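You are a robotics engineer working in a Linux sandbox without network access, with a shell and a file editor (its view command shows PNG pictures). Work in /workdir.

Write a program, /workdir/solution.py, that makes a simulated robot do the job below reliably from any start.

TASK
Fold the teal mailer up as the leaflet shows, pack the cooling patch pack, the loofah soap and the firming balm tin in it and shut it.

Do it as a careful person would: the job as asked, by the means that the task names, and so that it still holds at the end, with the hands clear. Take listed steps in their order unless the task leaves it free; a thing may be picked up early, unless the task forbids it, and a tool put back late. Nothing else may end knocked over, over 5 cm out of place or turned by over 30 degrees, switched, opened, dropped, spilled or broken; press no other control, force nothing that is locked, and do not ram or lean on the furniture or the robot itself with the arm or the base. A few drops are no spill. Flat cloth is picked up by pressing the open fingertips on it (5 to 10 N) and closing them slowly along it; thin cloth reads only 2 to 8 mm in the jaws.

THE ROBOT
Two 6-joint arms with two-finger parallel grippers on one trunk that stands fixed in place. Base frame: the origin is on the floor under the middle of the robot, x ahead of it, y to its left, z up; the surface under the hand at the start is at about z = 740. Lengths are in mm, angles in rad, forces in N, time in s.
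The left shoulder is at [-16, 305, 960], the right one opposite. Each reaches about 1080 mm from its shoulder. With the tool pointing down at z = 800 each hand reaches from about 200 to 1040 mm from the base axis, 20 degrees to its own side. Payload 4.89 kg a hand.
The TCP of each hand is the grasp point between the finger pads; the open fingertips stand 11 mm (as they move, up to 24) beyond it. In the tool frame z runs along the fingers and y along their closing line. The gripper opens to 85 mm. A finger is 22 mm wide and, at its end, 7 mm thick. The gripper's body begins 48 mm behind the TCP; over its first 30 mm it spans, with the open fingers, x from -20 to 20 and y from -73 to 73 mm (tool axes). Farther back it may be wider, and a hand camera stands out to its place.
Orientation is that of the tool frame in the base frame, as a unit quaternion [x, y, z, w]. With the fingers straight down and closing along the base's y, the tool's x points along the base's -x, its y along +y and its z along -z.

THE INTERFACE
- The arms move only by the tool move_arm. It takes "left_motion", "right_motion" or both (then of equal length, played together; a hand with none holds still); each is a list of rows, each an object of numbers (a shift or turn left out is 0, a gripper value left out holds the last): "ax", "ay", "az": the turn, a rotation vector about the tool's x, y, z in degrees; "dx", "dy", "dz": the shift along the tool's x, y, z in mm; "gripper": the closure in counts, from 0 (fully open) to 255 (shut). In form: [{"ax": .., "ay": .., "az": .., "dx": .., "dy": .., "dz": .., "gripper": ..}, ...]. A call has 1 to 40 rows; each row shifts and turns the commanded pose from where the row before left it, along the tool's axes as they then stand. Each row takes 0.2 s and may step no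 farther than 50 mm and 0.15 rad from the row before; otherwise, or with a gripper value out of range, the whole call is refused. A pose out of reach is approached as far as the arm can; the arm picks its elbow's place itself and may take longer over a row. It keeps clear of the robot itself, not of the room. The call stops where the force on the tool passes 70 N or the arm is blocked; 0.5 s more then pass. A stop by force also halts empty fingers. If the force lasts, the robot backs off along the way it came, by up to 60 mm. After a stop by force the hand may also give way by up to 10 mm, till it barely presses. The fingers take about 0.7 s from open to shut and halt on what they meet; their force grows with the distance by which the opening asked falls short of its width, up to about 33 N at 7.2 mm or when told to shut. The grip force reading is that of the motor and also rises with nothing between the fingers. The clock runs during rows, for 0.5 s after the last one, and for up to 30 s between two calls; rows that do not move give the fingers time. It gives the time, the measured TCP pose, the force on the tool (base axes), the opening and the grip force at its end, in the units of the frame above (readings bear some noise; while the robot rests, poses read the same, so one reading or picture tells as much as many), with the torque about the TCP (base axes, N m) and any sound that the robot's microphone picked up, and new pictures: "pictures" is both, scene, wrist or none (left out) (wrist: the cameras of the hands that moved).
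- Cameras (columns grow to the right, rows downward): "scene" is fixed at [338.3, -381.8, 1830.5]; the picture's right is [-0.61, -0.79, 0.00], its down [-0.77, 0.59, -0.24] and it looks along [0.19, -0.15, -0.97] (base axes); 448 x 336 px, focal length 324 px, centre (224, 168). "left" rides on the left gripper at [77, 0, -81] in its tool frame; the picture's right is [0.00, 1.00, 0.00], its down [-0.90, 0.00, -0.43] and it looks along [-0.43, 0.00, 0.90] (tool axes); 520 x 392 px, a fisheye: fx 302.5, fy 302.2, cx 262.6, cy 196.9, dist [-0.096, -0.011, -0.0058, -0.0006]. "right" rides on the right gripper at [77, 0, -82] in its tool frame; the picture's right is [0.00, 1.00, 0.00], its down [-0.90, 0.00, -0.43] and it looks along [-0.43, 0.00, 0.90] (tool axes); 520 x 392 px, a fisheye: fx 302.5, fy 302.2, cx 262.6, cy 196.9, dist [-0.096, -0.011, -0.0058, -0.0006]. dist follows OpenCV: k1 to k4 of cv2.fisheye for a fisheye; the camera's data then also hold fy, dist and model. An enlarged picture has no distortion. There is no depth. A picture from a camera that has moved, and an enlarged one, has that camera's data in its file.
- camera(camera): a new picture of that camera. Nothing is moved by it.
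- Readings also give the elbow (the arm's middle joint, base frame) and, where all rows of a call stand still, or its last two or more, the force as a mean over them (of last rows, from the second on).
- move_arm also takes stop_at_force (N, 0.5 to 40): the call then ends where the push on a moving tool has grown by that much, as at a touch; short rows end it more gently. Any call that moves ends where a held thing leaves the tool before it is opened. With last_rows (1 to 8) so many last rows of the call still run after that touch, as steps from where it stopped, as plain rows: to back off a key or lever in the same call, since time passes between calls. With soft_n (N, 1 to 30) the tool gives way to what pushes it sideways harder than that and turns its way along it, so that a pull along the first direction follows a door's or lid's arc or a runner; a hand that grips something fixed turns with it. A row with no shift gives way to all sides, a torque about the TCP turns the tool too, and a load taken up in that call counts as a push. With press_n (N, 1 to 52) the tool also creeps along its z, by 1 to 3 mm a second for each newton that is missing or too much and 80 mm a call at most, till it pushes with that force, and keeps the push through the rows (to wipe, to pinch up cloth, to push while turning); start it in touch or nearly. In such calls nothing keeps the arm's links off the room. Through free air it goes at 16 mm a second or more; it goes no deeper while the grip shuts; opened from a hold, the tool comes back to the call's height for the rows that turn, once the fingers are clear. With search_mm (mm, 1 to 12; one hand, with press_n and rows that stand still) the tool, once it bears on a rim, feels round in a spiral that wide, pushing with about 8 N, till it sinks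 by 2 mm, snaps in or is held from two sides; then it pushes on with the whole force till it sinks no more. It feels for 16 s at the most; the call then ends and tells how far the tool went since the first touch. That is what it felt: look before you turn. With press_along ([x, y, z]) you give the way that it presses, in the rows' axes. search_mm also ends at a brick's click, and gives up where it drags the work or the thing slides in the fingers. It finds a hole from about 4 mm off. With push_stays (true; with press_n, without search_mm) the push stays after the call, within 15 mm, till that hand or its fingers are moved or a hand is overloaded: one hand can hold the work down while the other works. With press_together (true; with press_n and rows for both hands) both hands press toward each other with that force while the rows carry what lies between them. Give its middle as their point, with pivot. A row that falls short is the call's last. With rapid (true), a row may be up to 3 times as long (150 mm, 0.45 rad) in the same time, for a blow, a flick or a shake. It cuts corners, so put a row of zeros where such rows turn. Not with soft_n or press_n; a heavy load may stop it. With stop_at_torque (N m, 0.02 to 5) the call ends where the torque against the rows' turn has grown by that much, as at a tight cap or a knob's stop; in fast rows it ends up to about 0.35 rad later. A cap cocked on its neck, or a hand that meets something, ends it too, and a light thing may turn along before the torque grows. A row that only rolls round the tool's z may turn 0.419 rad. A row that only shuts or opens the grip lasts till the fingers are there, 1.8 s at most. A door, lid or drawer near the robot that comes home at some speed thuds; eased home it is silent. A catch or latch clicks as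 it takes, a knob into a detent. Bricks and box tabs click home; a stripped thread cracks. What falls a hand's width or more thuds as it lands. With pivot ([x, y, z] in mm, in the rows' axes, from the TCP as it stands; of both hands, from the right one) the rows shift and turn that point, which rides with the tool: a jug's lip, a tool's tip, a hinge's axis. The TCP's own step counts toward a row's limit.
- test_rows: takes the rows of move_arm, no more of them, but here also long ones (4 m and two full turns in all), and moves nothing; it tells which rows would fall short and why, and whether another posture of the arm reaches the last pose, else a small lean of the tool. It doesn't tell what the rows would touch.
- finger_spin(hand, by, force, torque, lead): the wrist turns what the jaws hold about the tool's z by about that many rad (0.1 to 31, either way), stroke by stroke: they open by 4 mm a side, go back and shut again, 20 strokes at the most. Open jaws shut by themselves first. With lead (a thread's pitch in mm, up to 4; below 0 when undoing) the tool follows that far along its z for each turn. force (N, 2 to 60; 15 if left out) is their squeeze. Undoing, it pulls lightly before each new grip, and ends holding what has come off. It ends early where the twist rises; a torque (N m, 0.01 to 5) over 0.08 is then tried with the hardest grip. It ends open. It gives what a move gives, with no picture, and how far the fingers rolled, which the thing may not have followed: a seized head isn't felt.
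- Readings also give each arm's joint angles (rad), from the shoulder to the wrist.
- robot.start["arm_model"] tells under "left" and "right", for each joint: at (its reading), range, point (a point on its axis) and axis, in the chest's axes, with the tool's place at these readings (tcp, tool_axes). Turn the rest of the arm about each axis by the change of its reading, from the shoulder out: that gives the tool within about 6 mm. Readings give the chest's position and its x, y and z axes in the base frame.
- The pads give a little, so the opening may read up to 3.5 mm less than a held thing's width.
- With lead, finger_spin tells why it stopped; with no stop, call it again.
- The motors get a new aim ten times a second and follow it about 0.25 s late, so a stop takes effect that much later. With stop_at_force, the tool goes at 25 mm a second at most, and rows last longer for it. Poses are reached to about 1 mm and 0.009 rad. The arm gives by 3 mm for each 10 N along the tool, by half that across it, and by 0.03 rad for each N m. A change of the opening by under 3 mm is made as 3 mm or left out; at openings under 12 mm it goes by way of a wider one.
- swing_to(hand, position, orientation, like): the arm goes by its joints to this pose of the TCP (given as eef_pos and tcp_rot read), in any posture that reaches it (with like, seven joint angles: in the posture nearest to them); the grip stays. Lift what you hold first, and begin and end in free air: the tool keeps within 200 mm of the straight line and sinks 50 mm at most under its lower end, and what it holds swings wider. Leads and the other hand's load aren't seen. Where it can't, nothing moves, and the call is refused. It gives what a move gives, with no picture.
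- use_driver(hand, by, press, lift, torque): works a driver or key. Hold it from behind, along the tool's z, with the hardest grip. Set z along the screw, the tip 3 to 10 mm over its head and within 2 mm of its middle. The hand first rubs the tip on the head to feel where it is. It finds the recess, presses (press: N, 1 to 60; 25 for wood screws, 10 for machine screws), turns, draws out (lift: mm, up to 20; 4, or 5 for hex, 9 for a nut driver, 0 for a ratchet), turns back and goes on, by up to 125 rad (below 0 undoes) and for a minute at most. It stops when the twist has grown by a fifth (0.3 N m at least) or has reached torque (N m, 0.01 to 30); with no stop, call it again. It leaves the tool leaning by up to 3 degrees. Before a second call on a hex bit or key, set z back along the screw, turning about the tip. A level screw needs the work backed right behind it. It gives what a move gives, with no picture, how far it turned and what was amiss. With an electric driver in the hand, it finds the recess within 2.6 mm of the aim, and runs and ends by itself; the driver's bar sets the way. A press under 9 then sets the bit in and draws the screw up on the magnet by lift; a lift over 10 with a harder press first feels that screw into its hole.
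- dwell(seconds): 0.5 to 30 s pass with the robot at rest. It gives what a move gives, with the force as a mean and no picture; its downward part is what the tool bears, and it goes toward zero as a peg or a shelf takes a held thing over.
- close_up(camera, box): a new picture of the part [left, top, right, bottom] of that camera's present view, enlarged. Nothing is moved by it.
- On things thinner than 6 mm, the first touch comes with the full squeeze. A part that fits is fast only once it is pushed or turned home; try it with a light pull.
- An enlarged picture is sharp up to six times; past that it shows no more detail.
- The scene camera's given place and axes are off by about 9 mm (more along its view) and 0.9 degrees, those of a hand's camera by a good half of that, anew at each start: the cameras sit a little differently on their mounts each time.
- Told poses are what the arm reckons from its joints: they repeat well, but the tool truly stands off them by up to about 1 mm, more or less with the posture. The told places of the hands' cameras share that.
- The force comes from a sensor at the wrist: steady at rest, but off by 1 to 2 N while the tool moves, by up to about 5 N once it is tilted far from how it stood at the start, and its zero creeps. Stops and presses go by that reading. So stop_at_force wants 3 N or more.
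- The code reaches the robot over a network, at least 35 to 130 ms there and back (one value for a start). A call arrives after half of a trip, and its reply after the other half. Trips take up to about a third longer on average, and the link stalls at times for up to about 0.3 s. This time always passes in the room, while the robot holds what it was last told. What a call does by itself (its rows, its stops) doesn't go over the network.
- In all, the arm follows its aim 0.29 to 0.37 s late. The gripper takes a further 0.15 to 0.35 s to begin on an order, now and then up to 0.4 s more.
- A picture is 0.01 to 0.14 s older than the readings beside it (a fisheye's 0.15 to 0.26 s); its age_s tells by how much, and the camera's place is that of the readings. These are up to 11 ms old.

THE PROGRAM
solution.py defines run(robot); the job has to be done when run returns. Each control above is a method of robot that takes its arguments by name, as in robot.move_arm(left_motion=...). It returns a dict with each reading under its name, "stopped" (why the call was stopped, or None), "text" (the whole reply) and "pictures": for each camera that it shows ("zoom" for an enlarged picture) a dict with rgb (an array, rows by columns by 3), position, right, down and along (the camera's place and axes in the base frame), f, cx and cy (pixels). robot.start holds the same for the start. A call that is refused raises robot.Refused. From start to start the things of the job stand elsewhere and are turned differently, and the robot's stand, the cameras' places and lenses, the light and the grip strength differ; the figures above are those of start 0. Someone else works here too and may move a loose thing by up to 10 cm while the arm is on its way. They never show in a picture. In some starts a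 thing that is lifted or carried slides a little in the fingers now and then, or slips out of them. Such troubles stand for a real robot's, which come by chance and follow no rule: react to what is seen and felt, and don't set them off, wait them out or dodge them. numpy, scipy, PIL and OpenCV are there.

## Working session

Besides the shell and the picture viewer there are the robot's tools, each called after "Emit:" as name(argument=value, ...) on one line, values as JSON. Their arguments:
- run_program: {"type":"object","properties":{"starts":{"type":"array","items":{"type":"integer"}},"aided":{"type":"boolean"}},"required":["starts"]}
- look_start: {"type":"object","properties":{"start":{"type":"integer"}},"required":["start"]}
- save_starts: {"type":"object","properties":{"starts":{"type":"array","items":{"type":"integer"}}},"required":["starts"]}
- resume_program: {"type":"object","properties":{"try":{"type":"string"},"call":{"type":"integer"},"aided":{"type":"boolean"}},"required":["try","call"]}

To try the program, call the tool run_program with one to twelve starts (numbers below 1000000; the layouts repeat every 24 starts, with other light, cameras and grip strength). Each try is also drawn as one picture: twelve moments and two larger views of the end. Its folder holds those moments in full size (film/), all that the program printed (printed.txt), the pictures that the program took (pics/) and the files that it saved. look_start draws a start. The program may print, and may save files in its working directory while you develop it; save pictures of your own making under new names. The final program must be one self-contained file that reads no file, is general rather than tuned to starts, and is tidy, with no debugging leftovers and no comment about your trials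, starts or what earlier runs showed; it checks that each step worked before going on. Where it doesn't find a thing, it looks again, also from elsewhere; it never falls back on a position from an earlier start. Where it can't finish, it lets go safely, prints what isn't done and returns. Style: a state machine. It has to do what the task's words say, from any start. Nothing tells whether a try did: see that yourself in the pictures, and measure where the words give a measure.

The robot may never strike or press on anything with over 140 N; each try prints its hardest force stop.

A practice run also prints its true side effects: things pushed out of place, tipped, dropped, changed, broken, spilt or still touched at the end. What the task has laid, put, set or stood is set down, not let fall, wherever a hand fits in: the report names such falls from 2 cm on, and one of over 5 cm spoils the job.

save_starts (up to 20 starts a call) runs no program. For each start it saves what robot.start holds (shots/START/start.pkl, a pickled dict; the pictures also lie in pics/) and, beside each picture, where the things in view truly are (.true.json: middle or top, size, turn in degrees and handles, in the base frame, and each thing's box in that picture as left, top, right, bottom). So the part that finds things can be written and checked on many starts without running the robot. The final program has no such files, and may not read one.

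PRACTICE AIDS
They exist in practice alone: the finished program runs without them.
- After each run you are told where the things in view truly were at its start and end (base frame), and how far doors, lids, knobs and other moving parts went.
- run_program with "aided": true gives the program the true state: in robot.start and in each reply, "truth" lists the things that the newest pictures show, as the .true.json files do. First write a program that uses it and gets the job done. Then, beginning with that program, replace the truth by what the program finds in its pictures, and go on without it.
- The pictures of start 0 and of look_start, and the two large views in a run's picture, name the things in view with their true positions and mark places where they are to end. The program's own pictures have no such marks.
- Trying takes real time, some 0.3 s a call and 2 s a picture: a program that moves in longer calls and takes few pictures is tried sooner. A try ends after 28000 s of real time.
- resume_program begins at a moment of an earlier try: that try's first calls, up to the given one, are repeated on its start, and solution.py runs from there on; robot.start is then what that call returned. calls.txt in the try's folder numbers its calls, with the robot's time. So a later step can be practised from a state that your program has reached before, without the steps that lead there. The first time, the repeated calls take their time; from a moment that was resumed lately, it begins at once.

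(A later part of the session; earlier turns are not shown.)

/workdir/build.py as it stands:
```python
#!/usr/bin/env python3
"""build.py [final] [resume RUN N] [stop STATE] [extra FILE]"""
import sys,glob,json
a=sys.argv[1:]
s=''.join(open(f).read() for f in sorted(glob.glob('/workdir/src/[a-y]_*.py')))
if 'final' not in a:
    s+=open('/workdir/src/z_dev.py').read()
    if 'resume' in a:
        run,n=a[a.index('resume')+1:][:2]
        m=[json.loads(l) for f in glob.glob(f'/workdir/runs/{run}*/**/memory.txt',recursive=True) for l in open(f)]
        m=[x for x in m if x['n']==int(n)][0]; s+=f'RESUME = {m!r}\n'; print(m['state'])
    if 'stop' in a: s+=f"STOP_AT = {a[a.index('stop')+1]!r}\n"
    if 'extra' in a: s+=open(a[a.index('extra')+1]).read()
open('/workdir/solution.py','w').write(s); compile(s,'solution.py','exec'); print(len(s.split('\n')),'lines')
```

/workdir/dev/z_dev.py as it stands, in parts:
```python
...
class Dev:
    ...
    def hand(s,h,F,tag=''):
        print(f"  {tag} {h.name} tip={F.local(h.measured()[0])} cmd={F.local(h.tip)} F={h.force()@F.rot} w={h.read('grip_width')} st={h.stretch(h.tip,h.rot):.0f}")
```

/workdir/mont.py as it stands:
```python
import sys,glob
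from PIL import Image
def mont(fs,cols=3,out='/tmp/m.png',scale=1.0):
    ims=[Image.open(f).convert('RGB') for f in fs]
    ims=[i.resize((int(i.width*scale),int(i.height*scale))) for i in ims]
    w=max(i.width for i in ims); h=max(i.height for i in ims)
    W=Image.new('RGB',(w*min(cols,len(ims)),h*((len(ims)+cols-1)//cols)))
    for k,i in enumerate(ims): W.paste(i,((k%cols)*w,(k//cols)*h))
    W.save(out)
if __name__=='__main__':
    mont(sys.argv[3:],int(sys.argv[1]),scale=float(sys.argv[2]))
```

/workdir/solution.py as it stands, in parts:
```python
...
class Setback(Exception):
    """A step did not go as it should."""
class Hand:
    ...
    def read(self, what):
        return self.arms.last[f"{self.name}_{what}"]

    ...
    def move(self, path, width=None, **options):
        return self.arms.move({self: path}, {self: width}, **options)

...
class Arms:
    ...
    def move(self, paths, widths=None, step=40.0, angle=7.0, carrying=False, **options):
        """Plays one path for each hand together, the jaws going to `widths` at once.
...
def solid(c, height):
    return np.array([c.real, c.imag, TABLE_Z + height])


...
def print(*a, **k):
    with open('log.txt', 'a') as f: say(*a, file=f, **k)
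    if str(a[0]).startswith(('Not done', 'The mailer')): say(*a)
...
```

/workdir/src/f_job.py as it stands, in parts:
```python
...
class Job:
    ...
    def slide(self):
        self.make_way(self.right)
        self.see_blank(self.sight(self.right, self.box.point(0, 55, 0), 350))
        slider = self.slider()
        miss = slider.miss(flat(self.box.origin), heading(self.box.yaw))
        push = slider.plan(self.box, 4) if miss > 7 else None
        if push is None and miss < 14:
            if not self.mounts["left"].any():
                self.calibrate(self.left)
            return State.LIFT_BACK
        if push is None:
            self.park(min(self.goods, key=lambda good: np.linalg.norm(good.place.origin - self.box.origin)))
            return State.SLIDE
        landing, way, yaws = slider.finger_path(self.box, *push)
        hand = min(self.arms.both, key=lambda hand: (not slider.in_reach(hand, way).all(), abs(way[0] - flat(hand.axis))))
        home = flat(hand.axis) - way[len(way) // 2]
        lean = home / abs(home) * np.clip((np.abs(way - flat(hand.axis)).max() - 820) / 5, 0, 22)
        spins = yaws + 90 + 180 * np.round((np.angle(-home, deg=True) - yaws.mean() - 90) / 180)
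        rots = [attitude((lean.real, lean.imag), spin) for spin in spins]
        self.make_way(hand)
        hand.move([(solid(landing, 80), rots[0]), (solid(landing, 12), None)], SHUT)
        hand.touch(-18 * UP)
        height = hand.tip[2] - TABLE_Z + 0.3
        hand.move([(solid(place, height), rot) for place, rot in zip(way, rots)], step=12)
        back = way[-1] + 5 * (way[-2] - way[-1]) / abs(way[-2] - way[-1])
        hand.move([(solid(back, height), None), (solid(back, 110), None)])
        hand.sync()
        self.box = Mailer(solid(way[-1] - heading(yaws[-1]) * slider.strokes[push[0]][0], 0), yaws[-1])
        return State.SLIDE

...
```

Emit:
resume_program(try="056_start43", call=38, aided=true)

```text
start 43: the program ran to its end; ended at 108 s after 14 calls; force stops 0; side effects: kit box is still touched; kit box back is still touched; picture: runs/063_start43/film.png
truly, at the start (base frame, mm): teal mailer middle [512.0, -515.0, 741.0], turned -66.0 degrees; cooling patch pack middle [452.0, -87.0, 749.0], turned -67.0 degrees; teal mailer inside top [515.0, -514.0, 743.0], turned -66.0 degrees; loofah soap middle [468.0, -189.0, 750.0], turned -172.0 degrees; firming balm tin middle [450.0, -908.0, 749.0], turned 109.0 degrees; teal mailer right front ear middle [479.0, -655.0, 741.0], turned to -0.0 degrees (shut 90.0, open 0.0); teal mailer front wall middle [432.0, -550.0, 741.0], turned to 0.0 degrees (shut 90.0, open 0.0); teal mailer right outer wall middle [561.0, -629.0, 741.0], turned to -0.0 degrees (shut 90.0, open 0.0); teal mailer right wall top middle [575.0, -660.0, 741.0], turned to 0.0 degrees (shut 90.0, open 0.0); teal mailer right inner wall middle [588.0, -690.0, 741.0], turned to 0.0 degrees (shut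 90.0, open 0.0); teal mailer left front ear middle [387.0, -444.0, 741.0], turned to -0.0 degrees (shut 90.0, open 0.0); teal mailer right back ear middle [636.0, -586.0, 741.0], turned to 0.0 degrees (shut 90.0, open 0.0); teal mailer back wall middle [592.0, -480.0, 741.0], turned to -0.0 degrees (shut 90.0, open 0.0); teal mailer left outer wall middle [462.0, -402.0, 741.0], turned to -0.0 degrees (shut 90.0, open 0.0); teal mailer left wall top middle [448.0, -371.0, 741.0], turned to 0.0 degrees (shut 90.0, open 0.0); teal mailer left inner wall middle [435.0, -340.0, 741.0], turned to 0.0 degrees (shut 90.0, open 0.0)
truly, at the end (base frame, mm): teal mailer middle [412.0, -155.0, 742.0], turned -93.0 degrees; cooling patch pack middle [392.0, -759.0, 749.0], turned 134.0 degrees; teal mailer inside top [416.0, -155.0, 743.0], turned -93.0 degrees; loofah soap middle [664.0, -818.0, 750.0], turned 146.0 degrees; firming balm tin middle [450.0, -908.0, 749.0], turned 109.0 degrees; teal mailer back wall middle [499.0, -159.0, 741.0], turned to 0.0 degrees (shut 90.0, open 0.0); teal mailer right back ear middle [492.0, -274.0, 742.0], turned to 0.0 degrees (shut 90.0, open 0.0); teal mailer right outer wall middle [406.0, -279.0, 742.0], turned to 0.0 degrees (shut 90.0, open 0.0); teal mailer right wall top middle [405.0, -313.0, 742.0], turned to 0.1 degrees (shut 90.0, open 0.0); teal mailer lid middle [585.0, -163.0, 742.0], turned to 0.0 degrees (shut 90.0, open 0.0); teal mailer front wall middle [326.0, -151.0, 742.0], turned to 0.0 degrees (shut 90.0, open 0.0); teal mailer right lid wing middle [580.0, -267.0, 742.0], turned to 0.0 degrees (shut 90.0, open 0.0); teal mailer right front ear middle [321.0, -266.0, 742.0], turned to 0.0 degrees (shut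 90.0, open 0.0); teal mailer left back ear middle [503.0, -44.0, 742.0], turned to 0.0 degrees (shut 90.0, open 0.0); teal mailer right inner wall middle [403.0, -346.0, 742.0], turned to 0.0 degrees (shut 90.0, open 0.0); teal mailer left outer wall middle [418.0, -31.0, 742.0], turned to 0.0 degrees (shut 90.0, open 0.0)
truly, parts that move: teal mailer right front ear turns from 90 (shut) to 0 (open) degrees: -0 at the start, -0 to -0 on the way, 0 at the end; teal mailer front wall turns from 90 (shut) to 0 (open) degrees: 0 at the start, 0 to 0 on the way, 0 at the end; teal mailer right outer wall turns from 90 (shut) to 0 (open) degrees: -0 at the start, -0 to -0 on the way, 0 at the end; teal mailer right wall top turns from 90 (shut) to 0 (open) degrees: 0 at the start, 0 to 0.1 on the way, 0.1 at the end; teal mailer right inner wall turns from 90 (shut) to 0 (open) degrees: 0 at the start, 0 to 0 on the way, 0 at the end; teal mailer left front ear turns from 90 (shut) to 0 (open) degrees: -0 at the start, -0 to -0 on the way, 0 at the end; teal mailer right back ear turns from 90 (shut) to 0 (open) degrees: 0 at the start, 0 to 0 on the way, 0 at the end; teal mailer back wall turns from 90 (shut) to 0 (open) degrees: -0 at the start, -0 to -0 on the way, 0 at the end
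```

```bash
cd /workdir && cat $(ls -d runs/*_start43 | tail -1)/log.txt
```

```text
#38 t=84 SLIDE
  #40 see at [ 419.9 -388.1] -90.9 n=209 0.96 err [-0.9 -0.1] 0.1
0 right [ 482.  -527.4  740.2] [-0.3  0.  -0.1] [ 0.1 -0.2 -0.6] [-32.3  19.9   0.  134.4 154.1  89.9 -31.6] [487. 115. 705. 574. 544.]
4 right [ 480.2 -507.5  740.2] [-0.1 -0.2  0.1] [ 0.1 -0.7 -0.5] [-30.1  19.3   0.  135.4 154.5  89.9 -28.8] [493. 109. 717. 574. 547.]
8 right [ 477.2 -472.7  740.2] [-0.3  0.2  0.1] [ 0.3 -1.   0.6] [-25.9  18.6   0.  136.7 155.1  89.9 -24.6] [503. 101. 739. 574. 553.]
12 right [ 474.  -432.8  740.2] [-0.1 -0.9  2.7] [ 0.3 -2.8  5.3] [-20.8  17.6   0.  137.7 155.3  90.  -19. ] [509.  94. 766. 574. 559.]
16 right [ 471.  -392.9  740.2] [-0.4 -1.4  2.5] [ 0.1 -2.2  5.6] [-15.3  17.4   0.  138.2 155.6  90.1 -13.1] [512.  92. 795. 574. 564.]
20 right [ 468.2 -353.   740.2] [-0.2 -1.4  2.5] [-1.5 -3.1 10.4] [ -9.7  17.6   0.  137.9 155.4  90.1  -7.4] [510.  94. 824. 574. 569.]
24 right [ 465.6 -313.1  740.2] [-0.8 -1.4  2.8] [-1.8 -3.2  5.7] [ -3.9  18.    0.  137.  154.9  90.2  -1.2] [504.  99. 855. 574. 574.]
28 right [ 463.3 -273.1  740.2] [-0.5 -0.6  2.4] [-1.4 -2.3  7.9] [  1.8  18.9   0.  135.4 154.3  90.1   4.6] [494. 109. 836. 574. 579.]
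32 right [ 461.1 -233.2  740.2] [-0.4 -0.8  2.7] [ 0.9 -2.   3.3] [  7.4  20.    0.  133.3 153.3  90.2  10.6] [480. 122. 806. 574. 582.]
36 right [ 459.2 -193.3  740.2] [-1.3 -1.6  2.6] [ 0.9 -3.3  6.3] [ 12.5  21.4   0.  130.7 151.9  90.   16.4] [462. 139. 779. 574. 586.]
cpu 1
```

```bash
cd /workdir && python3 - <<'EOF'
p='src/f_job.py'; s=open(p).read()
s=s.replace('''        hand.move([(solid(place, height), rot) for place, rot in zip(way, rots)], step=12)
''','''        if hand.move([(solid(place, height), rot) for place, rot in zip(way, rots)], step=12, stop_at_force=12):
            raise Setback("the fingertip caught on something")
''')
open(p,'w').write(s)
EOF
./build.py final; python3 - <<'EOF'
import ast,re
s=open('/workdir/solution.py').read(); t=ast.parse(s)
names=set()
for n in ast.walk(t):
    if isinstance(n,(ast.FunctionDef,ast.ClassDef)): names.add(n.name)
    if isinstance(n,ast.Name) and isinstance(n.ctx,ast.Store): names.add(n.id)
    if isinstance(n,ast.Attribute) and isinstance(n.ctx,ast.Store): names.add(n.attr)
print([n for n in names if len(re.findall(r'\b'+n+r'\b',s))<2])
print(max(map(len,s.split('\n'))), [i for i,l in enumerate(s.split('\n')) if len(l)>125])
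print([l for l in s.split('\n') if re.search(r'open\(|pickle|truth|print',l)])
EOF
grep -n "#" solution.py | grep -v -- "------" | cut -c1-170; python3 mont.py 1 1 runs/056_start51/film.png >/dev/null 2>&1; ls pics | head
```

```text
1667 lines
['front_wall', 'back_wall', 'lift_back', 'survey', 'drag']
128 [333, 363, 636, 1456]
['                print(f"Setback while trying to {state.value[0]}: {why}")', '        print("Not done: " + "; ".join(undone) if undone else "The mailer is folded, packed and shut.")']
13:TIP = 24.0                     # shut fingertips beyond the TCP
14:TIP_HALF = (11.0, 7.5)         # half sizes of the shut fingertips along the tool's x and y
15:WRIST, LINK, OFFSET = 266.0, 100.0, 133.0   # from the shut fingertips to the wrist's joints, one after the other
17:TABLE_WIDTH, FREE_DEPTH, STAND_HEIGHT = 1200.0, 440.0, 275.0   # stands lean back from behind the table's free strip
250:# Its frame: origin on the table under the middle of the base, y toward the lid, x to the right.
251:CARD = 3.0                     # thickness
253:HALF_DEPTH, WALL = 56.5, 61.0  # from the middle to the front and back creases; height of the walls
254:SIDE_X, EAR_X, WING_X = 93.2, 90.0, 82.0   # from the middle to the creases of the sides, the ears and the wings
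335:             for side, s in SIDES.items()})      # their upper creases are hidden by the walls' tops
341:EDGE_ON = 0.14                 # the edges of a panel seen at a flatter angle can't be told apart
342:MOUNT_DOUBT = np.array([4.0, 4.0, 4.0, 0.5, 0.5, 0.5])   # mm and degrees, in a camera's own axes
439:        self.angles["lid"] = min(self.angles["lid"], 92.0)     # there it lies on the walls
605:        self.place = None          # a Frame under its middle, x along its length
609:        if self.is_round:          # points of the top's edges, the way it gets brighter there, and coloured points
676:# Hollow corners of the outline: where a fingertip sits, the way it comes in, the ways it can push (degrees).
787:# A pose is (place of the shut fingertips, attitude), perhaps with the jaws' opening.
789:OVERHANG_DEPTH = 72.0          # from the table's edge to the base's middle while the front wall sticks out
1037:CLEARANCE = 320.0              # from the blank's middle to what must stay out of the way
1049:        self.unsure = []           # creases that were worked on since the last look
1050:        self.inspected = None      # the count of moves at that look
1051:        self.locked = set()        # sides whose tabs have clicked home
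1052:        self.fast = {}             # the angles of the creases that these hold
1053:        self.load = None           # the hand that holds a good, and that good
1054:        self.home = False          # whether the lid was felt to go all the way down
1534:                good.pushes = 0        # set down in the box, it lies askew or under another
```

View /workdir/runs/056_start31/film.png

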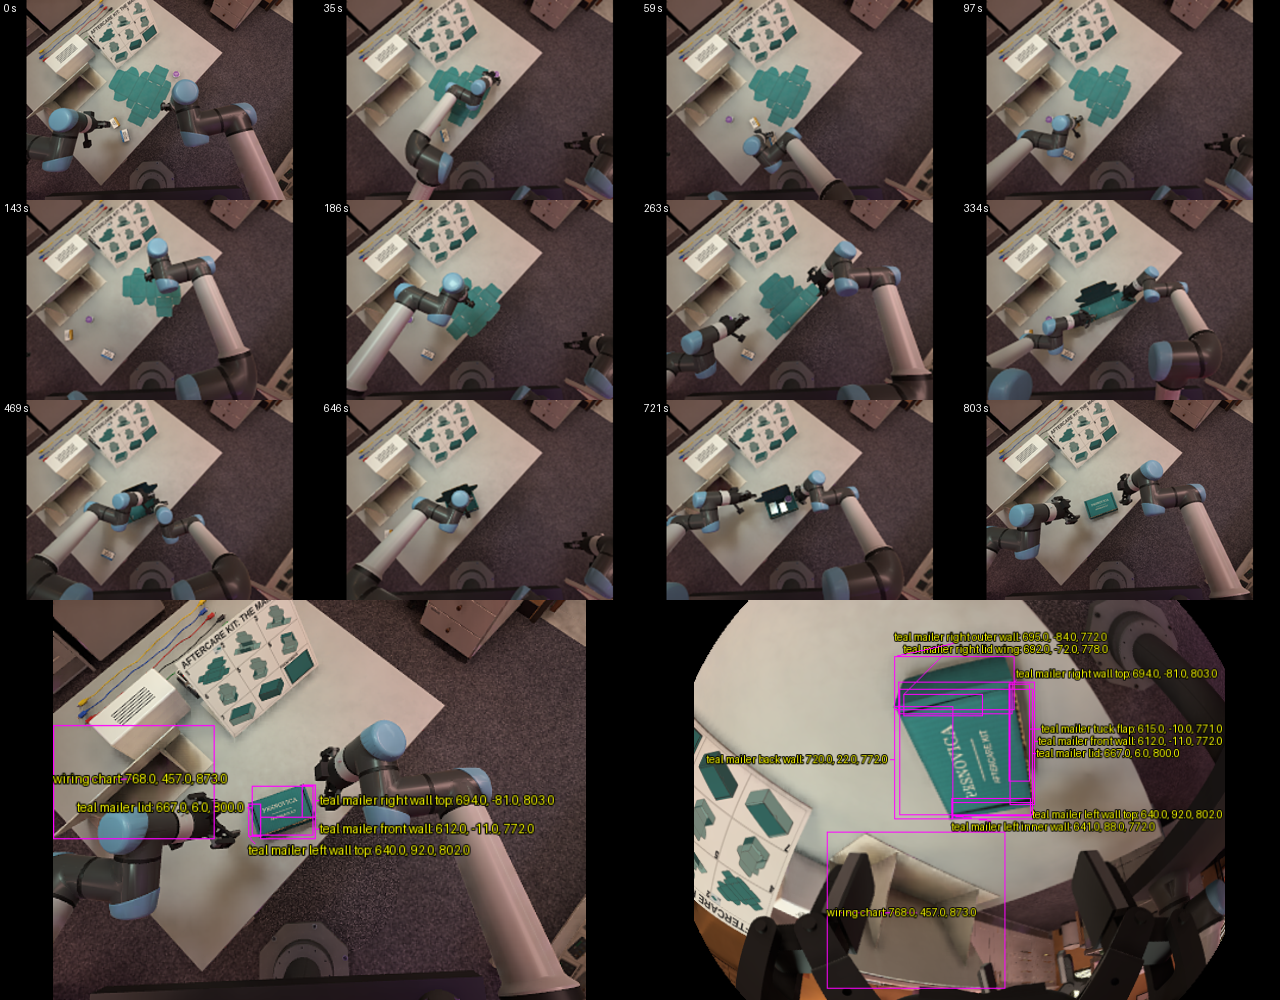

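```bash
cd /workdir && ls && wc -l solution.py
```

```text
__pycache__
build.py
clr.py
dev
dry.py
dry2.py
dry3.py
mk.sh
mont.py
ortho.py
pics
rec_eval.py
rec_pert.py
runs
shots
solution.py
src
start0
stations.pkl
stations_old.pkl
sum.py
tables.pkl
tools_truth.py
vt.py
1666 solution.py
```

```bash
cd /workdir && sed -n 1,420p solution.py
```

```text
import re
from collections import Counter
from enum import Enum

import cv2
import numpy as np
from scipy.spatial.transform import Rotation

# ---------------------------------------------------------------- geometry
UP = np.array([0.0, 0.0, 1.0])
TABLE_Z = 740.0
TOOL_DOWN = np.diag([-1.0, 1.0, -1.0])
TIP = 24.0                     # shut fingertips beyond the TCP
TIP_HALF = (11.0, 7.5)         # half sizes of the shut fingertips along the tool's x and y
WRIST, LINK, OFFSET = 266.0, 100.0, 133.0   # from the shut fingertips to the wrist's joints, one after the other
STRETCH, JOINT_RADIUS = 805.0, 60.0
TABLE_WIDTH, FREE_DEPTH, STAND_HEIGHT = 1200.0, 440.0, 275.0   # stands lean back from behind the table's free strip
SHUT, OPEN = 0.0, 85.3


def sin(degrees):
    return np.sin(np.radians(degrees))


def cos(degrees):
    return np.cos(np.radians(degrees))


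def wrap(degrees, period=360.0):
    return (degrees + period / 2) % period - period / 2


def unit(vectors):
    return vectors / (np.linalg.norm(vectors, axis=-1, keepdims=True) + 1e-9)


def turn(axis, degrees):
    return cv2.Rodrigues(np.radians(degrees) * np.asarray(axis, float))[0]


def attitude(lean=(0.0, 0.0), spin=0.0):
    """Tool pointing down, spun about the vertical, its back end then leaned along `lean` (degrees)."""
    return turn((-lean[1], lean[0], 0.0), 1.0) @ turn(UP, spin) @ TOOL_DOWN


def lean_and_spin(rot):
    """The inverse of attitude, as one vector."""
    back = -rot[:, 2]
    flat = np.hypot(back[0], back[1])
    lean = back[:2] * np.degrees(np.arctan2(flat, back[2])) / max(flat, 1e-9)
    rest = turn((-lean[1], lean[0], 0.0), -1.0) @ rot @ TOOL_DOWN
    return np.array([lean[0], lean[1], np.degrees(np.arctan2(rest[1, 0], rest[0, 0]))])


def span(start, end, step):
    """Values after `start` up to `end`, at most `step` apart."""
    return np.linspace(start, end, max(1, int(np.ceil(abs(end - start) / step))) + 1)[1:]


class Frame:
    """A level frame: its origin in the base frame and the heading of its x axis."""

    def __init__(self, origin, yaw):
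        self.origin = np.array(origin, float)
        self.yaw = float(yaw)
        self.rot = turn(UP, yaw)

    def point(self, *p):
        return self.origin + np.asarray(p if len(p) == 3 else p[0], float) @ self.rot.T

    def local(self, p):
        return (np.asarray(p, float) - self.origin) @ self.rot

    def pose(self, p, tool):
        return self.point(p), self.rot @ tool


def tool(lean_x=0.0, lean_y=0.0, spin=0.0):
    """An attitude in the mailer's frame. At spin 0 the jaws close along x and the camera is in front."""
    return attitude((lean_x, lean_y), spin + 90.0)


def against(point, normal, rot):
    """Where the shut fingertips' middle is when they touch a face at about `point`."""
    normal = np.asarray(normal, float)
    return np.asarray(point, float) + normal * (np.abs(normal @ rot[:, :2]) @ TIP_HALF)


# ---------------------------------------------------------------- arms
class Setback(Exception):
    """A step did not go as it should."""


class Hand:
    """One arm. It keeps the commanded pose of the shut fingertips, from which all rows are reckoned."""

    def __init__(self, arms, name, side):
        self.arms, self.name, self.side = arms, name, side
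        self.axis = np.array([60.0, -420.0 * side, 960.0])
        self.width = self.read("grip_width")
        self.sync()

    def read(self, what):
        return self.arms.last[f"{self.name}_{what}"]

    def measured(self):
        rot = Rotation.from_quat(self.read("tcp_rot")).as_matrix()
        return np.array(self.read("eef_pos")) + TIP * rot[:, 2], rot

    def force(self):
        return np.array(self.read("wrist_force"))

    def sync(self):
        self.tip, self.rot = self.measured()

    def settle_for_less(self):
        """After rows that fell short: goes on from where the hand is, if that is near enough."""
        aim = self.tip
        self.sync()
        if np.linalg.norm(self.tip - aim) > 10:
            raise Setback("a pose is out of reach")

    def posture(self, tip, rot):
        """For a pose: the places of the wrist's three joints, the arm's bearing and the tool's roll against it."""
        wrist = tip - WRIST * rot[:, 2]
        away = wrist - self.axis
        bearing = np.degrees(np.arctan2(away[1], away[0]) - self.side * np.arcsin(min(OFFSET / np.hypot(*away[:2]), 1.0)))
        to_left = np.array([-sin(bearing), cos(bearing), 0.0])
        link = unit(np.cross(rot[:, 2], to_left))
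        joints = np.array([wrist, wrist - LINK * link, wrist - LINK * link - self.side * OFFSET * to_left])
        return joints, bearing, np.degrees(np.arctan2(-link @ rot[:, 1], -link @ rot[:, 0]))

    def margins(self, tip, rot):
        """How far a pose is from a stretched arm, the shoulders, the roll's end, the table and the stands on it."""
        joints, _, roll = self.posture(tip, rot)
        heights = joints[:, 2] - TABLE_Z - JOINT_RADIUS
        depths = self.arms.table.local(joints)[:, 1] + JOINT_RADIUS if self.arms.table else -np.inf
        return (STRETCH - np.linalg.norm(joints[2] - self.axis),
                min(np.hypot(*(joints[0] - hand.axis)[:2]) for hand in self.arms.both) - 320.0,
                5 * (172.0 - abs(roll)), 3 * (heights.min() - 15.0),
                2 * np.maximum(FREE_DEPTH + 0.25 * heights - depths, heights - STAND_HEIGHT).min())

    def ease(self, tip, rot, *_):
        return min(self.margins(tip, rot))

    def angles(self, tip, rot):
        """Lean and spin of a pose, the spin counted so that the wrist stays within its range."""
        angles, (_, bearing, roll) = lean_and_spin(rot), self.posture(tip, rot)
        angles[2] = bearing + roll + wrap(angles[2] - bearing - roll)
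        return angles

    def poses(self, path, step, angle):
        """The path's waypoints (tip, attitude or None, perhaps an opening) cut into poses one row apart."""
        tip, rot, width, out = self.tip, self.rot, self.width, []
        for goal, goal_rot, *opening in path:
            a, b = self.angles(tip, rot), self.angles(goal, rot if goal_rot is None else goal_rot)
            wider = opening[0] - width if opening else 0.0
            count = max(np.linalg.norm(goal - tip) / step, np.linalg.norm(b - a) / angle, abs(wider) / step / 1.5)
            for t in span(0, 1, 1.001 / max(count, 1)):
                between = a + t * (b - a)
                out.append((tip + t * (goal - tip), attitude(between[:2], between[2]), width + t * wider))
            tip, rot, width = out[-1]
        return out

    def rows(self, poses):
        rows = []
        for tip, rot, width in poses:
            shift = (tip - TIP * rot[:, 2] - self.tip + TIP * self.rot[:, 2]) @ self.rot
            twist = Rotation.from_matrix(self.rot.T @ rot).as_rotvec(degrees=True)
            rows.append(dict(zip(("dx", "dy", "dz", "ax", "ay", "az"), map(float, (*shift, *twist)))))
            rows[-1]["gripper"] = int(np.clip(round(255 * (1 - width / OPEN)), 0, 255))
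            self.tip, self.rot, self.width = tip, rot, width
        return rows

    def move(self, path, width=None, **options):
        return self.arms.move({self: path}, {self: width}, **options)

    def shift(self, by, **options):
        return self.move([(self.tip + by, None)], **options)

    def set_grip(self, width, rows=5):
        return self.move([(self.tip, None)] * rows, width)

    def touch(self, by, force=4.0, step=2.0):
        """Moves by at most `by`; tells whether the tool met something on the way."""
        stopped = self.shift(by, step=step, stop_at_force=force)
        self.sync()
        return bool(stopped)

    def pin(self, pose, force):
        """Comes down on a spot with shut fingertips, pushes on it with `force` and keeps the push."""
        self.move([(pose[0] + 70 * UP, pose[1]), (pose[0] + 6 * UP, None)], SHUT)
        self.sync()
        self.move([(self.tip, None)] * 5, press_n=force, push_stays=True,
                  press_along=[float(v) for v in -UP @ self.rot])
        self.tip[2] = self.measured()[0][2] - 0.3 * self.force()[2]

    def unpin(self, height=80.0):
        self.shift(25 * UP, step=12)
        self.sync()
        self.shift((height - 12) * UP)


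class Arms:
    def __init__(self, robot):
        self.robot = robot
        self.last, self.clicks, self.moves, self.table = dict(robot.start), 0, 0, None
        self.left, self.right = Hand(self, "left", -1), Hand(self, "right", 1)
        self.both = (self.left, self.right)

    def on(self, side):
        return self.right if side > 0 else self.left

    def note(self, reply):
        self.last.update(reply)
        self.clicks += reply["text"].count("click")
        return reply

    def move(self, paths, widths=None, step=40.0, angle=7.0, carrying=False, **options):
        """Plays one path for each hand together, the jaws going to `widths` at once.

        Tells whether a touch that was asked for ended it. Any other stop is a setback."""
        for hand, width in (widths or {}).items():
            hand.width = hand.width if width is None else width
        self.moves += 1
        while any(paths.values()):
            poses = {hand: hand.poses(path or [(hand.tip, None)], step, angle) for hand, path in paths.items()}
            count = min(max(map(len, poses.values())), 40)
            motions = {hand.name + "_motion": hand.rows((own + own[-1:] * count)[:count]) for hand, own in poses.items()}
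            reply = self.note(self.robot.move_arm(**motions, **options))
            if stopped := reply["stopped"]:
                for hand in paths:
                    hand.sync()
                if "as much as was asked" in stopped:
                    return True
                if carrying or "left the tool" not in stopped:
                    raise Setback(stopped)
                count = min(int(re.search(r"row (\d+)", stopped).group(1)), count - 1)
            elif "out of reach" in reply["text"]:
                for hand in paths:
                    hand.settle_for_less()
            paths = {hand: own[count:] for hand, own in poses.items()}
        return False

    def wait(self, seconds):
        self.note(self.robot.dwell(seconds=seconds))


# ---------------------------------------------------------------- the mailer
# Its frame: origin on the table under the middle of the base, y toward the lid, x to the right.
CARD = 3.0                     # thickness
HINGE_Z = CARD / 2
HALF_DEPTH, WALL = 56.5, 61.0  # from the middle to the front and back creases; height of the walls
SIDE_X, EAR_X, WING_X = 93.2, 90.0, 82.0   # from the middle to the creases of the sides, the ears and the wings
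LID = 110.0
SIDES = {"left": -1, "right": 1}


def mirrored(half):
    return half + [(-x, y) for x, y in half[::-1] if x]


def cut_panels():
    """name: (the panel it hangs on, a point of its crease, the way it extends from there, its flat outline)."""
    panels = {
        "base": (None, (0, 0), (0, 1), mirrored([(SIDE_X, -56.5), (SIDE_X, 56.5)])),
        "front wall": ("base", (0, -56.5), (0, -1),
                       mirrored([(0, -107.5), (7, -110.4), (10, -117.5), (91, -117.5), (91, -56.5)])),
        "back wall": ("base", (0, 56.5), (0, 1), mirrored([(91, 56.5), (91, 117.5)])),
        "lid": ("back wall", (0, 117.5), (0, 1), mirrored([(83, 117.5), (83, 227.5)])),
        "flap": ("lid", (0, 227.5), (0, 1),
                 mirrored([(77.5, 227.5), (77.5, 262), (75.5, 272), (71, 278), (64, 282.3), (55, 283.5)]))}
    ear = [(90, 59.8), (138, 59.8), (142.3, 63.5), (142.3, 100), (118, 114), (90, 116)]
    for side, s in SIDES.items():
        own = {
            "front ear": ("front wall", EAR_X, [(x, -y) for x, y in ear]),
            "back ear": ("back wall", EAR_X, ear),
            "wing": ("lid", WING_X, [(82, 120), (96, 124.5), (107.7, 133.5), (122.7, 150), (134.2, 166.8),
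                                     (134.2, 203.5), (82, 221)]),
            "outer wall": ("base", SIDE_X, [(SIDE_X, -58.3), (154.3, -58.3), (154.3, 58.3), (SIDE_X, 58.3)]),
            "wall top": (f"{side} outer wall", 154.3, [(154.3, -56), (161, -56), (161, 56), (154.3, 56)]),
            "inner wall": (f"{side} wall top", 161, [(161, -55.5), (220, -51.7), (220, 51.7), (161, 55.5)])}
        for name, (parent, crease, outline) in own.items():
            panels[f"{side} {name}"] = (parent, (s * crease, 0), (s, 0), [(s * x, y) for x, y in outline])
    return panels


PANELS = cut_panels()
CREASES = list(PANELS)[1:]
OUTLINES = {name: np.array(panel[3], float) for name, panel in PANELS.items()}


def folded(angles):
    """Each panel's turn and shift in the mailer's frame, for these crease angles."""
    poses = {"base": (np.eye(3), np.zeros(3))}
    for name in CREASES:
        parent, crease, way, _ = PANELS[name]
        (rot, shift), crease = poses[parent], np.array([*crease, HINGE_Z])
        fold = turn((way[1], -way[0], 0), angles[name])
        poses[name] = rot @ fold, shift + rot @ (crease - fold @ crease)
    return poses


def rim(outline, spacing=7.0):
    """Points along an outline, and the outward normal at each."""
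    points, normals = [], []
    outward = np.sign(cv2.contourArea(outline.astype(np.float32), oriented=True))
    for a, b in zip(outline, np.roll(outline, -1, axis=0)):
        length = np.linalg.norm(b - a)
        count = max(1, round(length / spacing))
        points += [a + (b - a) * (k + 0.5) / count for k in range(count)]
        normals += [outward * np.array([b[1] - a[1], a[0] - b[0]]) / length] * count
    return np.array(points), np.array(normals)


def subdivided(outline, spacing=20.0):
    return np.array([a + (b - a) * t for a, b in zip(outline, np.roll(outline, -1, axis=0))
                     for t in span(0, 1, spacing / np.linalg.norm(b - a))])


def at_height(points, z):
    return np.column_stack([points, np.broadcast_to(z, len(points))])


def flat_blank(cell, size):
    """A picture of the flat blank, its origin in the middle."""
    picture = np.zeros((size, size), np.uint8)
    for outline in OUTLINES.values():
        cv2.fillPoly(picture, [np.round(16 * (outline / cell + size // 2)).astype(np.int32)], 1, shift=4)
    return picture


RIMS = {name: rim(OUTLINES[name]) for name in CREASES}
RIMS.update({f"{side} outer wall": [part[s * RIMS[f"{side} outer wall"][1][:, 0] < 0.5] for part in RIMS[f"{side} outer wall"]]
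             for side, s in SIDES.items()})      # their upper creases are hidden by the walls' tops
FACES = {name: subdivided(outline) for name, outline in OUTLINES.items()}


# ---------------------------------------------------------------- seeing
MAP_CORNER, MAP_CELL, MAP_SHAPE = np.array([100.0, -1250.0]), 4.0, (530, 310)
EDGE_ON = 0.14                 # the edges of a panel seen at a flatter angle can't be told apart
MOUNT_DOUBT = np.array([4.0, 4.0, 4.0, 0.5, 0.5, 0.5])   # mm and degrees, in a camera's own axes


class View:
    """One picture, its colours sorted, and its camera. `mount` corrects the camera's told place."""

    def __init__(self, name, picture, mount):
        self.name, self.picture, self.mount = name, picture, mount
        self.position = np.array(picture["position"], float)
        self.axes = np.array([picture["right"], picture["down"], picture["along"]], float)
        self.rgb = picture["rgb"].astype(np.float32)
        red, green, blue = cv2.split(cv2.GaussianBlur(self.rgb, (0, 0), 0.8))
        self.greenness = cv2.GaussianBlur(self.rgb[..., 1] - self.rgb[..., 0], (0, 0), 0.6)
        least, most = np.minimum(np.minimum(red, green), blue), np.maximum(np.maximum(red, green), blue)
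        self.bright = np.percentile(least, 92)
        self.teal = (green > 1.35 * red + 5) & (blue > 0.8 * green) & (blue < 1.15 * green + 3)
        self.teal |= (green > 1.15 * red + 3) & (blue > 0.8 * green) & (blue < 1.5 * green) & (most < 0.45 * self.bright)
        self.pale = (least > 0.45 * self.bright) & (most < 1.35 * least) & (green > 0.9 * blue)
        rows, columns = np.indices(red.shape)
        by_fingers = (rows > picture["cy"] + 25) & (np.abs(columns - picture["cx"]) > 55) | (rows > picture["cy"] + 160)
        dull = ((green < red + 1) & ~by_fingers).astype(np.uint8)
        self.ground = self.pale | (cv2.morphologyEx(dull, cv2.MORPH_OPEN, np.ones((11, 11))) > 0)
        cast = [np.median(channel[self.pale] / green[self.pale].clip(1)) if self.pale.any() else 1.0 for channel in (red, blue)]
        red, blue = red / cast[0], blue / cast[1]

        def over(channel, other, share, least, in_glare):
            return channel - other > np.minimum(share * other + least, in_glare)

        self.colours = {"blue": over(blue, red, 0.3, 8, 42) & over(blue, green, 0.22, 4, 24) & (green > 0.95 * red),
                        "yellow": over(red, blue, 0.5, 14, 55) & over(green, blue, 0.2, 6, 28) & (red > 1.03 * green),
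                        "purple": over(red, green, 0.15, 7, 24) & over(blue, green, 0.35, 14, 45)}

    def pixels(self, points, mount=None):
        mount, lens = self.mount if mount is None else mount, self.picture
        x, y, z = np.moveaxis(((points - self.position) @ self.axes.T - mount[:3]) @ turn(mount[3:], 1.0), -1, 0)
        if lens.get("model") == "fisheye":
            off_axis = np.hypot(x, y) + 1e-9
            angle = np.arctan2(off_axis, z)
            bent = np.polyval([*lens["dist"][::-1], 1.0], np.minimum(angle, 1.2) ** 2)
            scale = angle * bent / off_axis
        else:
            scale = 1 / np.maximum(z, 1.0)
        return np.stack([lens["f"] * scale * x + lens["cx"], lens.get("fy", lens["f"]) * scale * y + lens["cy"]], -1)

    @staticmethod
    def sample(image, pixels):
        """The image's values at an array of pixels with two leading axes; 0 outside."""
        return cv2.remap(image.astype(np.float32), pixels.astype(np.float32), None, cv2.INTER_LINEAR)

    def fill(self, faces):
        """The pixels that these flat faces cover."""
        covered = np.zeros(self.teal.shape, np.uint8)
        for face in faces:
            cv2.fillPoly(covered, [np.round(16 * self.pixels(face).clip(-2000, 2000)).astype(np.int32)], 1, shift=4)
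        return covered > 0

    def from_above(self, image, height=0.0):
        """The image laid out on the map of the table's plane."""
        rows, columns = np.indices(MAP_SHAPE)
        x, y = np.moveaxis(MAP_CORNER + MAP_CELL * np.stack([columns, rows], -1), -1, 0)
        return self.sample(image, self.pixels(np.stack([x, y, np.full(x.shape, TABLE_Z + height)], -1)))

    def step_down(self, image, pixels, normals, reach, beyond=None):
        """Along each normal: how far from the pixel the image falls most steeply (nan if nowhere), and by how much."""
        offsets = np.arange(-reach - 3, reach + 3.1, 0.5)
        lines = pixels[:, None] + offsets[:, None] * normals[:, None]
        values = self.sample(image, lines)
        fall = values[:, 3:-9] - values[:, 9:-3]
        fall *= self.sample(np.ones(image.shape), lines[:, 12:]) > 0.99
        if beyond is not None:
            fall *= beyond(lines)
        best, rows = (fall * (1 - 0.4 * np.abs(offsets[6:-6]) / reach)).argmax(1), np.arange(len(pixels))
        around = values[rows[:, None], best[:, None] + np.arange(13)]
        slopes = (around[:, :-1] - around[:, 1:]).clip(0) ** 2
        place = offsets[best] + 0.25 + 0.5 * (slopes @ np.arange(12)) / (slopes.sum(1) + 1e-9)
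        return np.where(fall[rows, best] > 0, place, np.nan), fall[rows, best]


def improve(misses, values, prior, doubts, scale):
```

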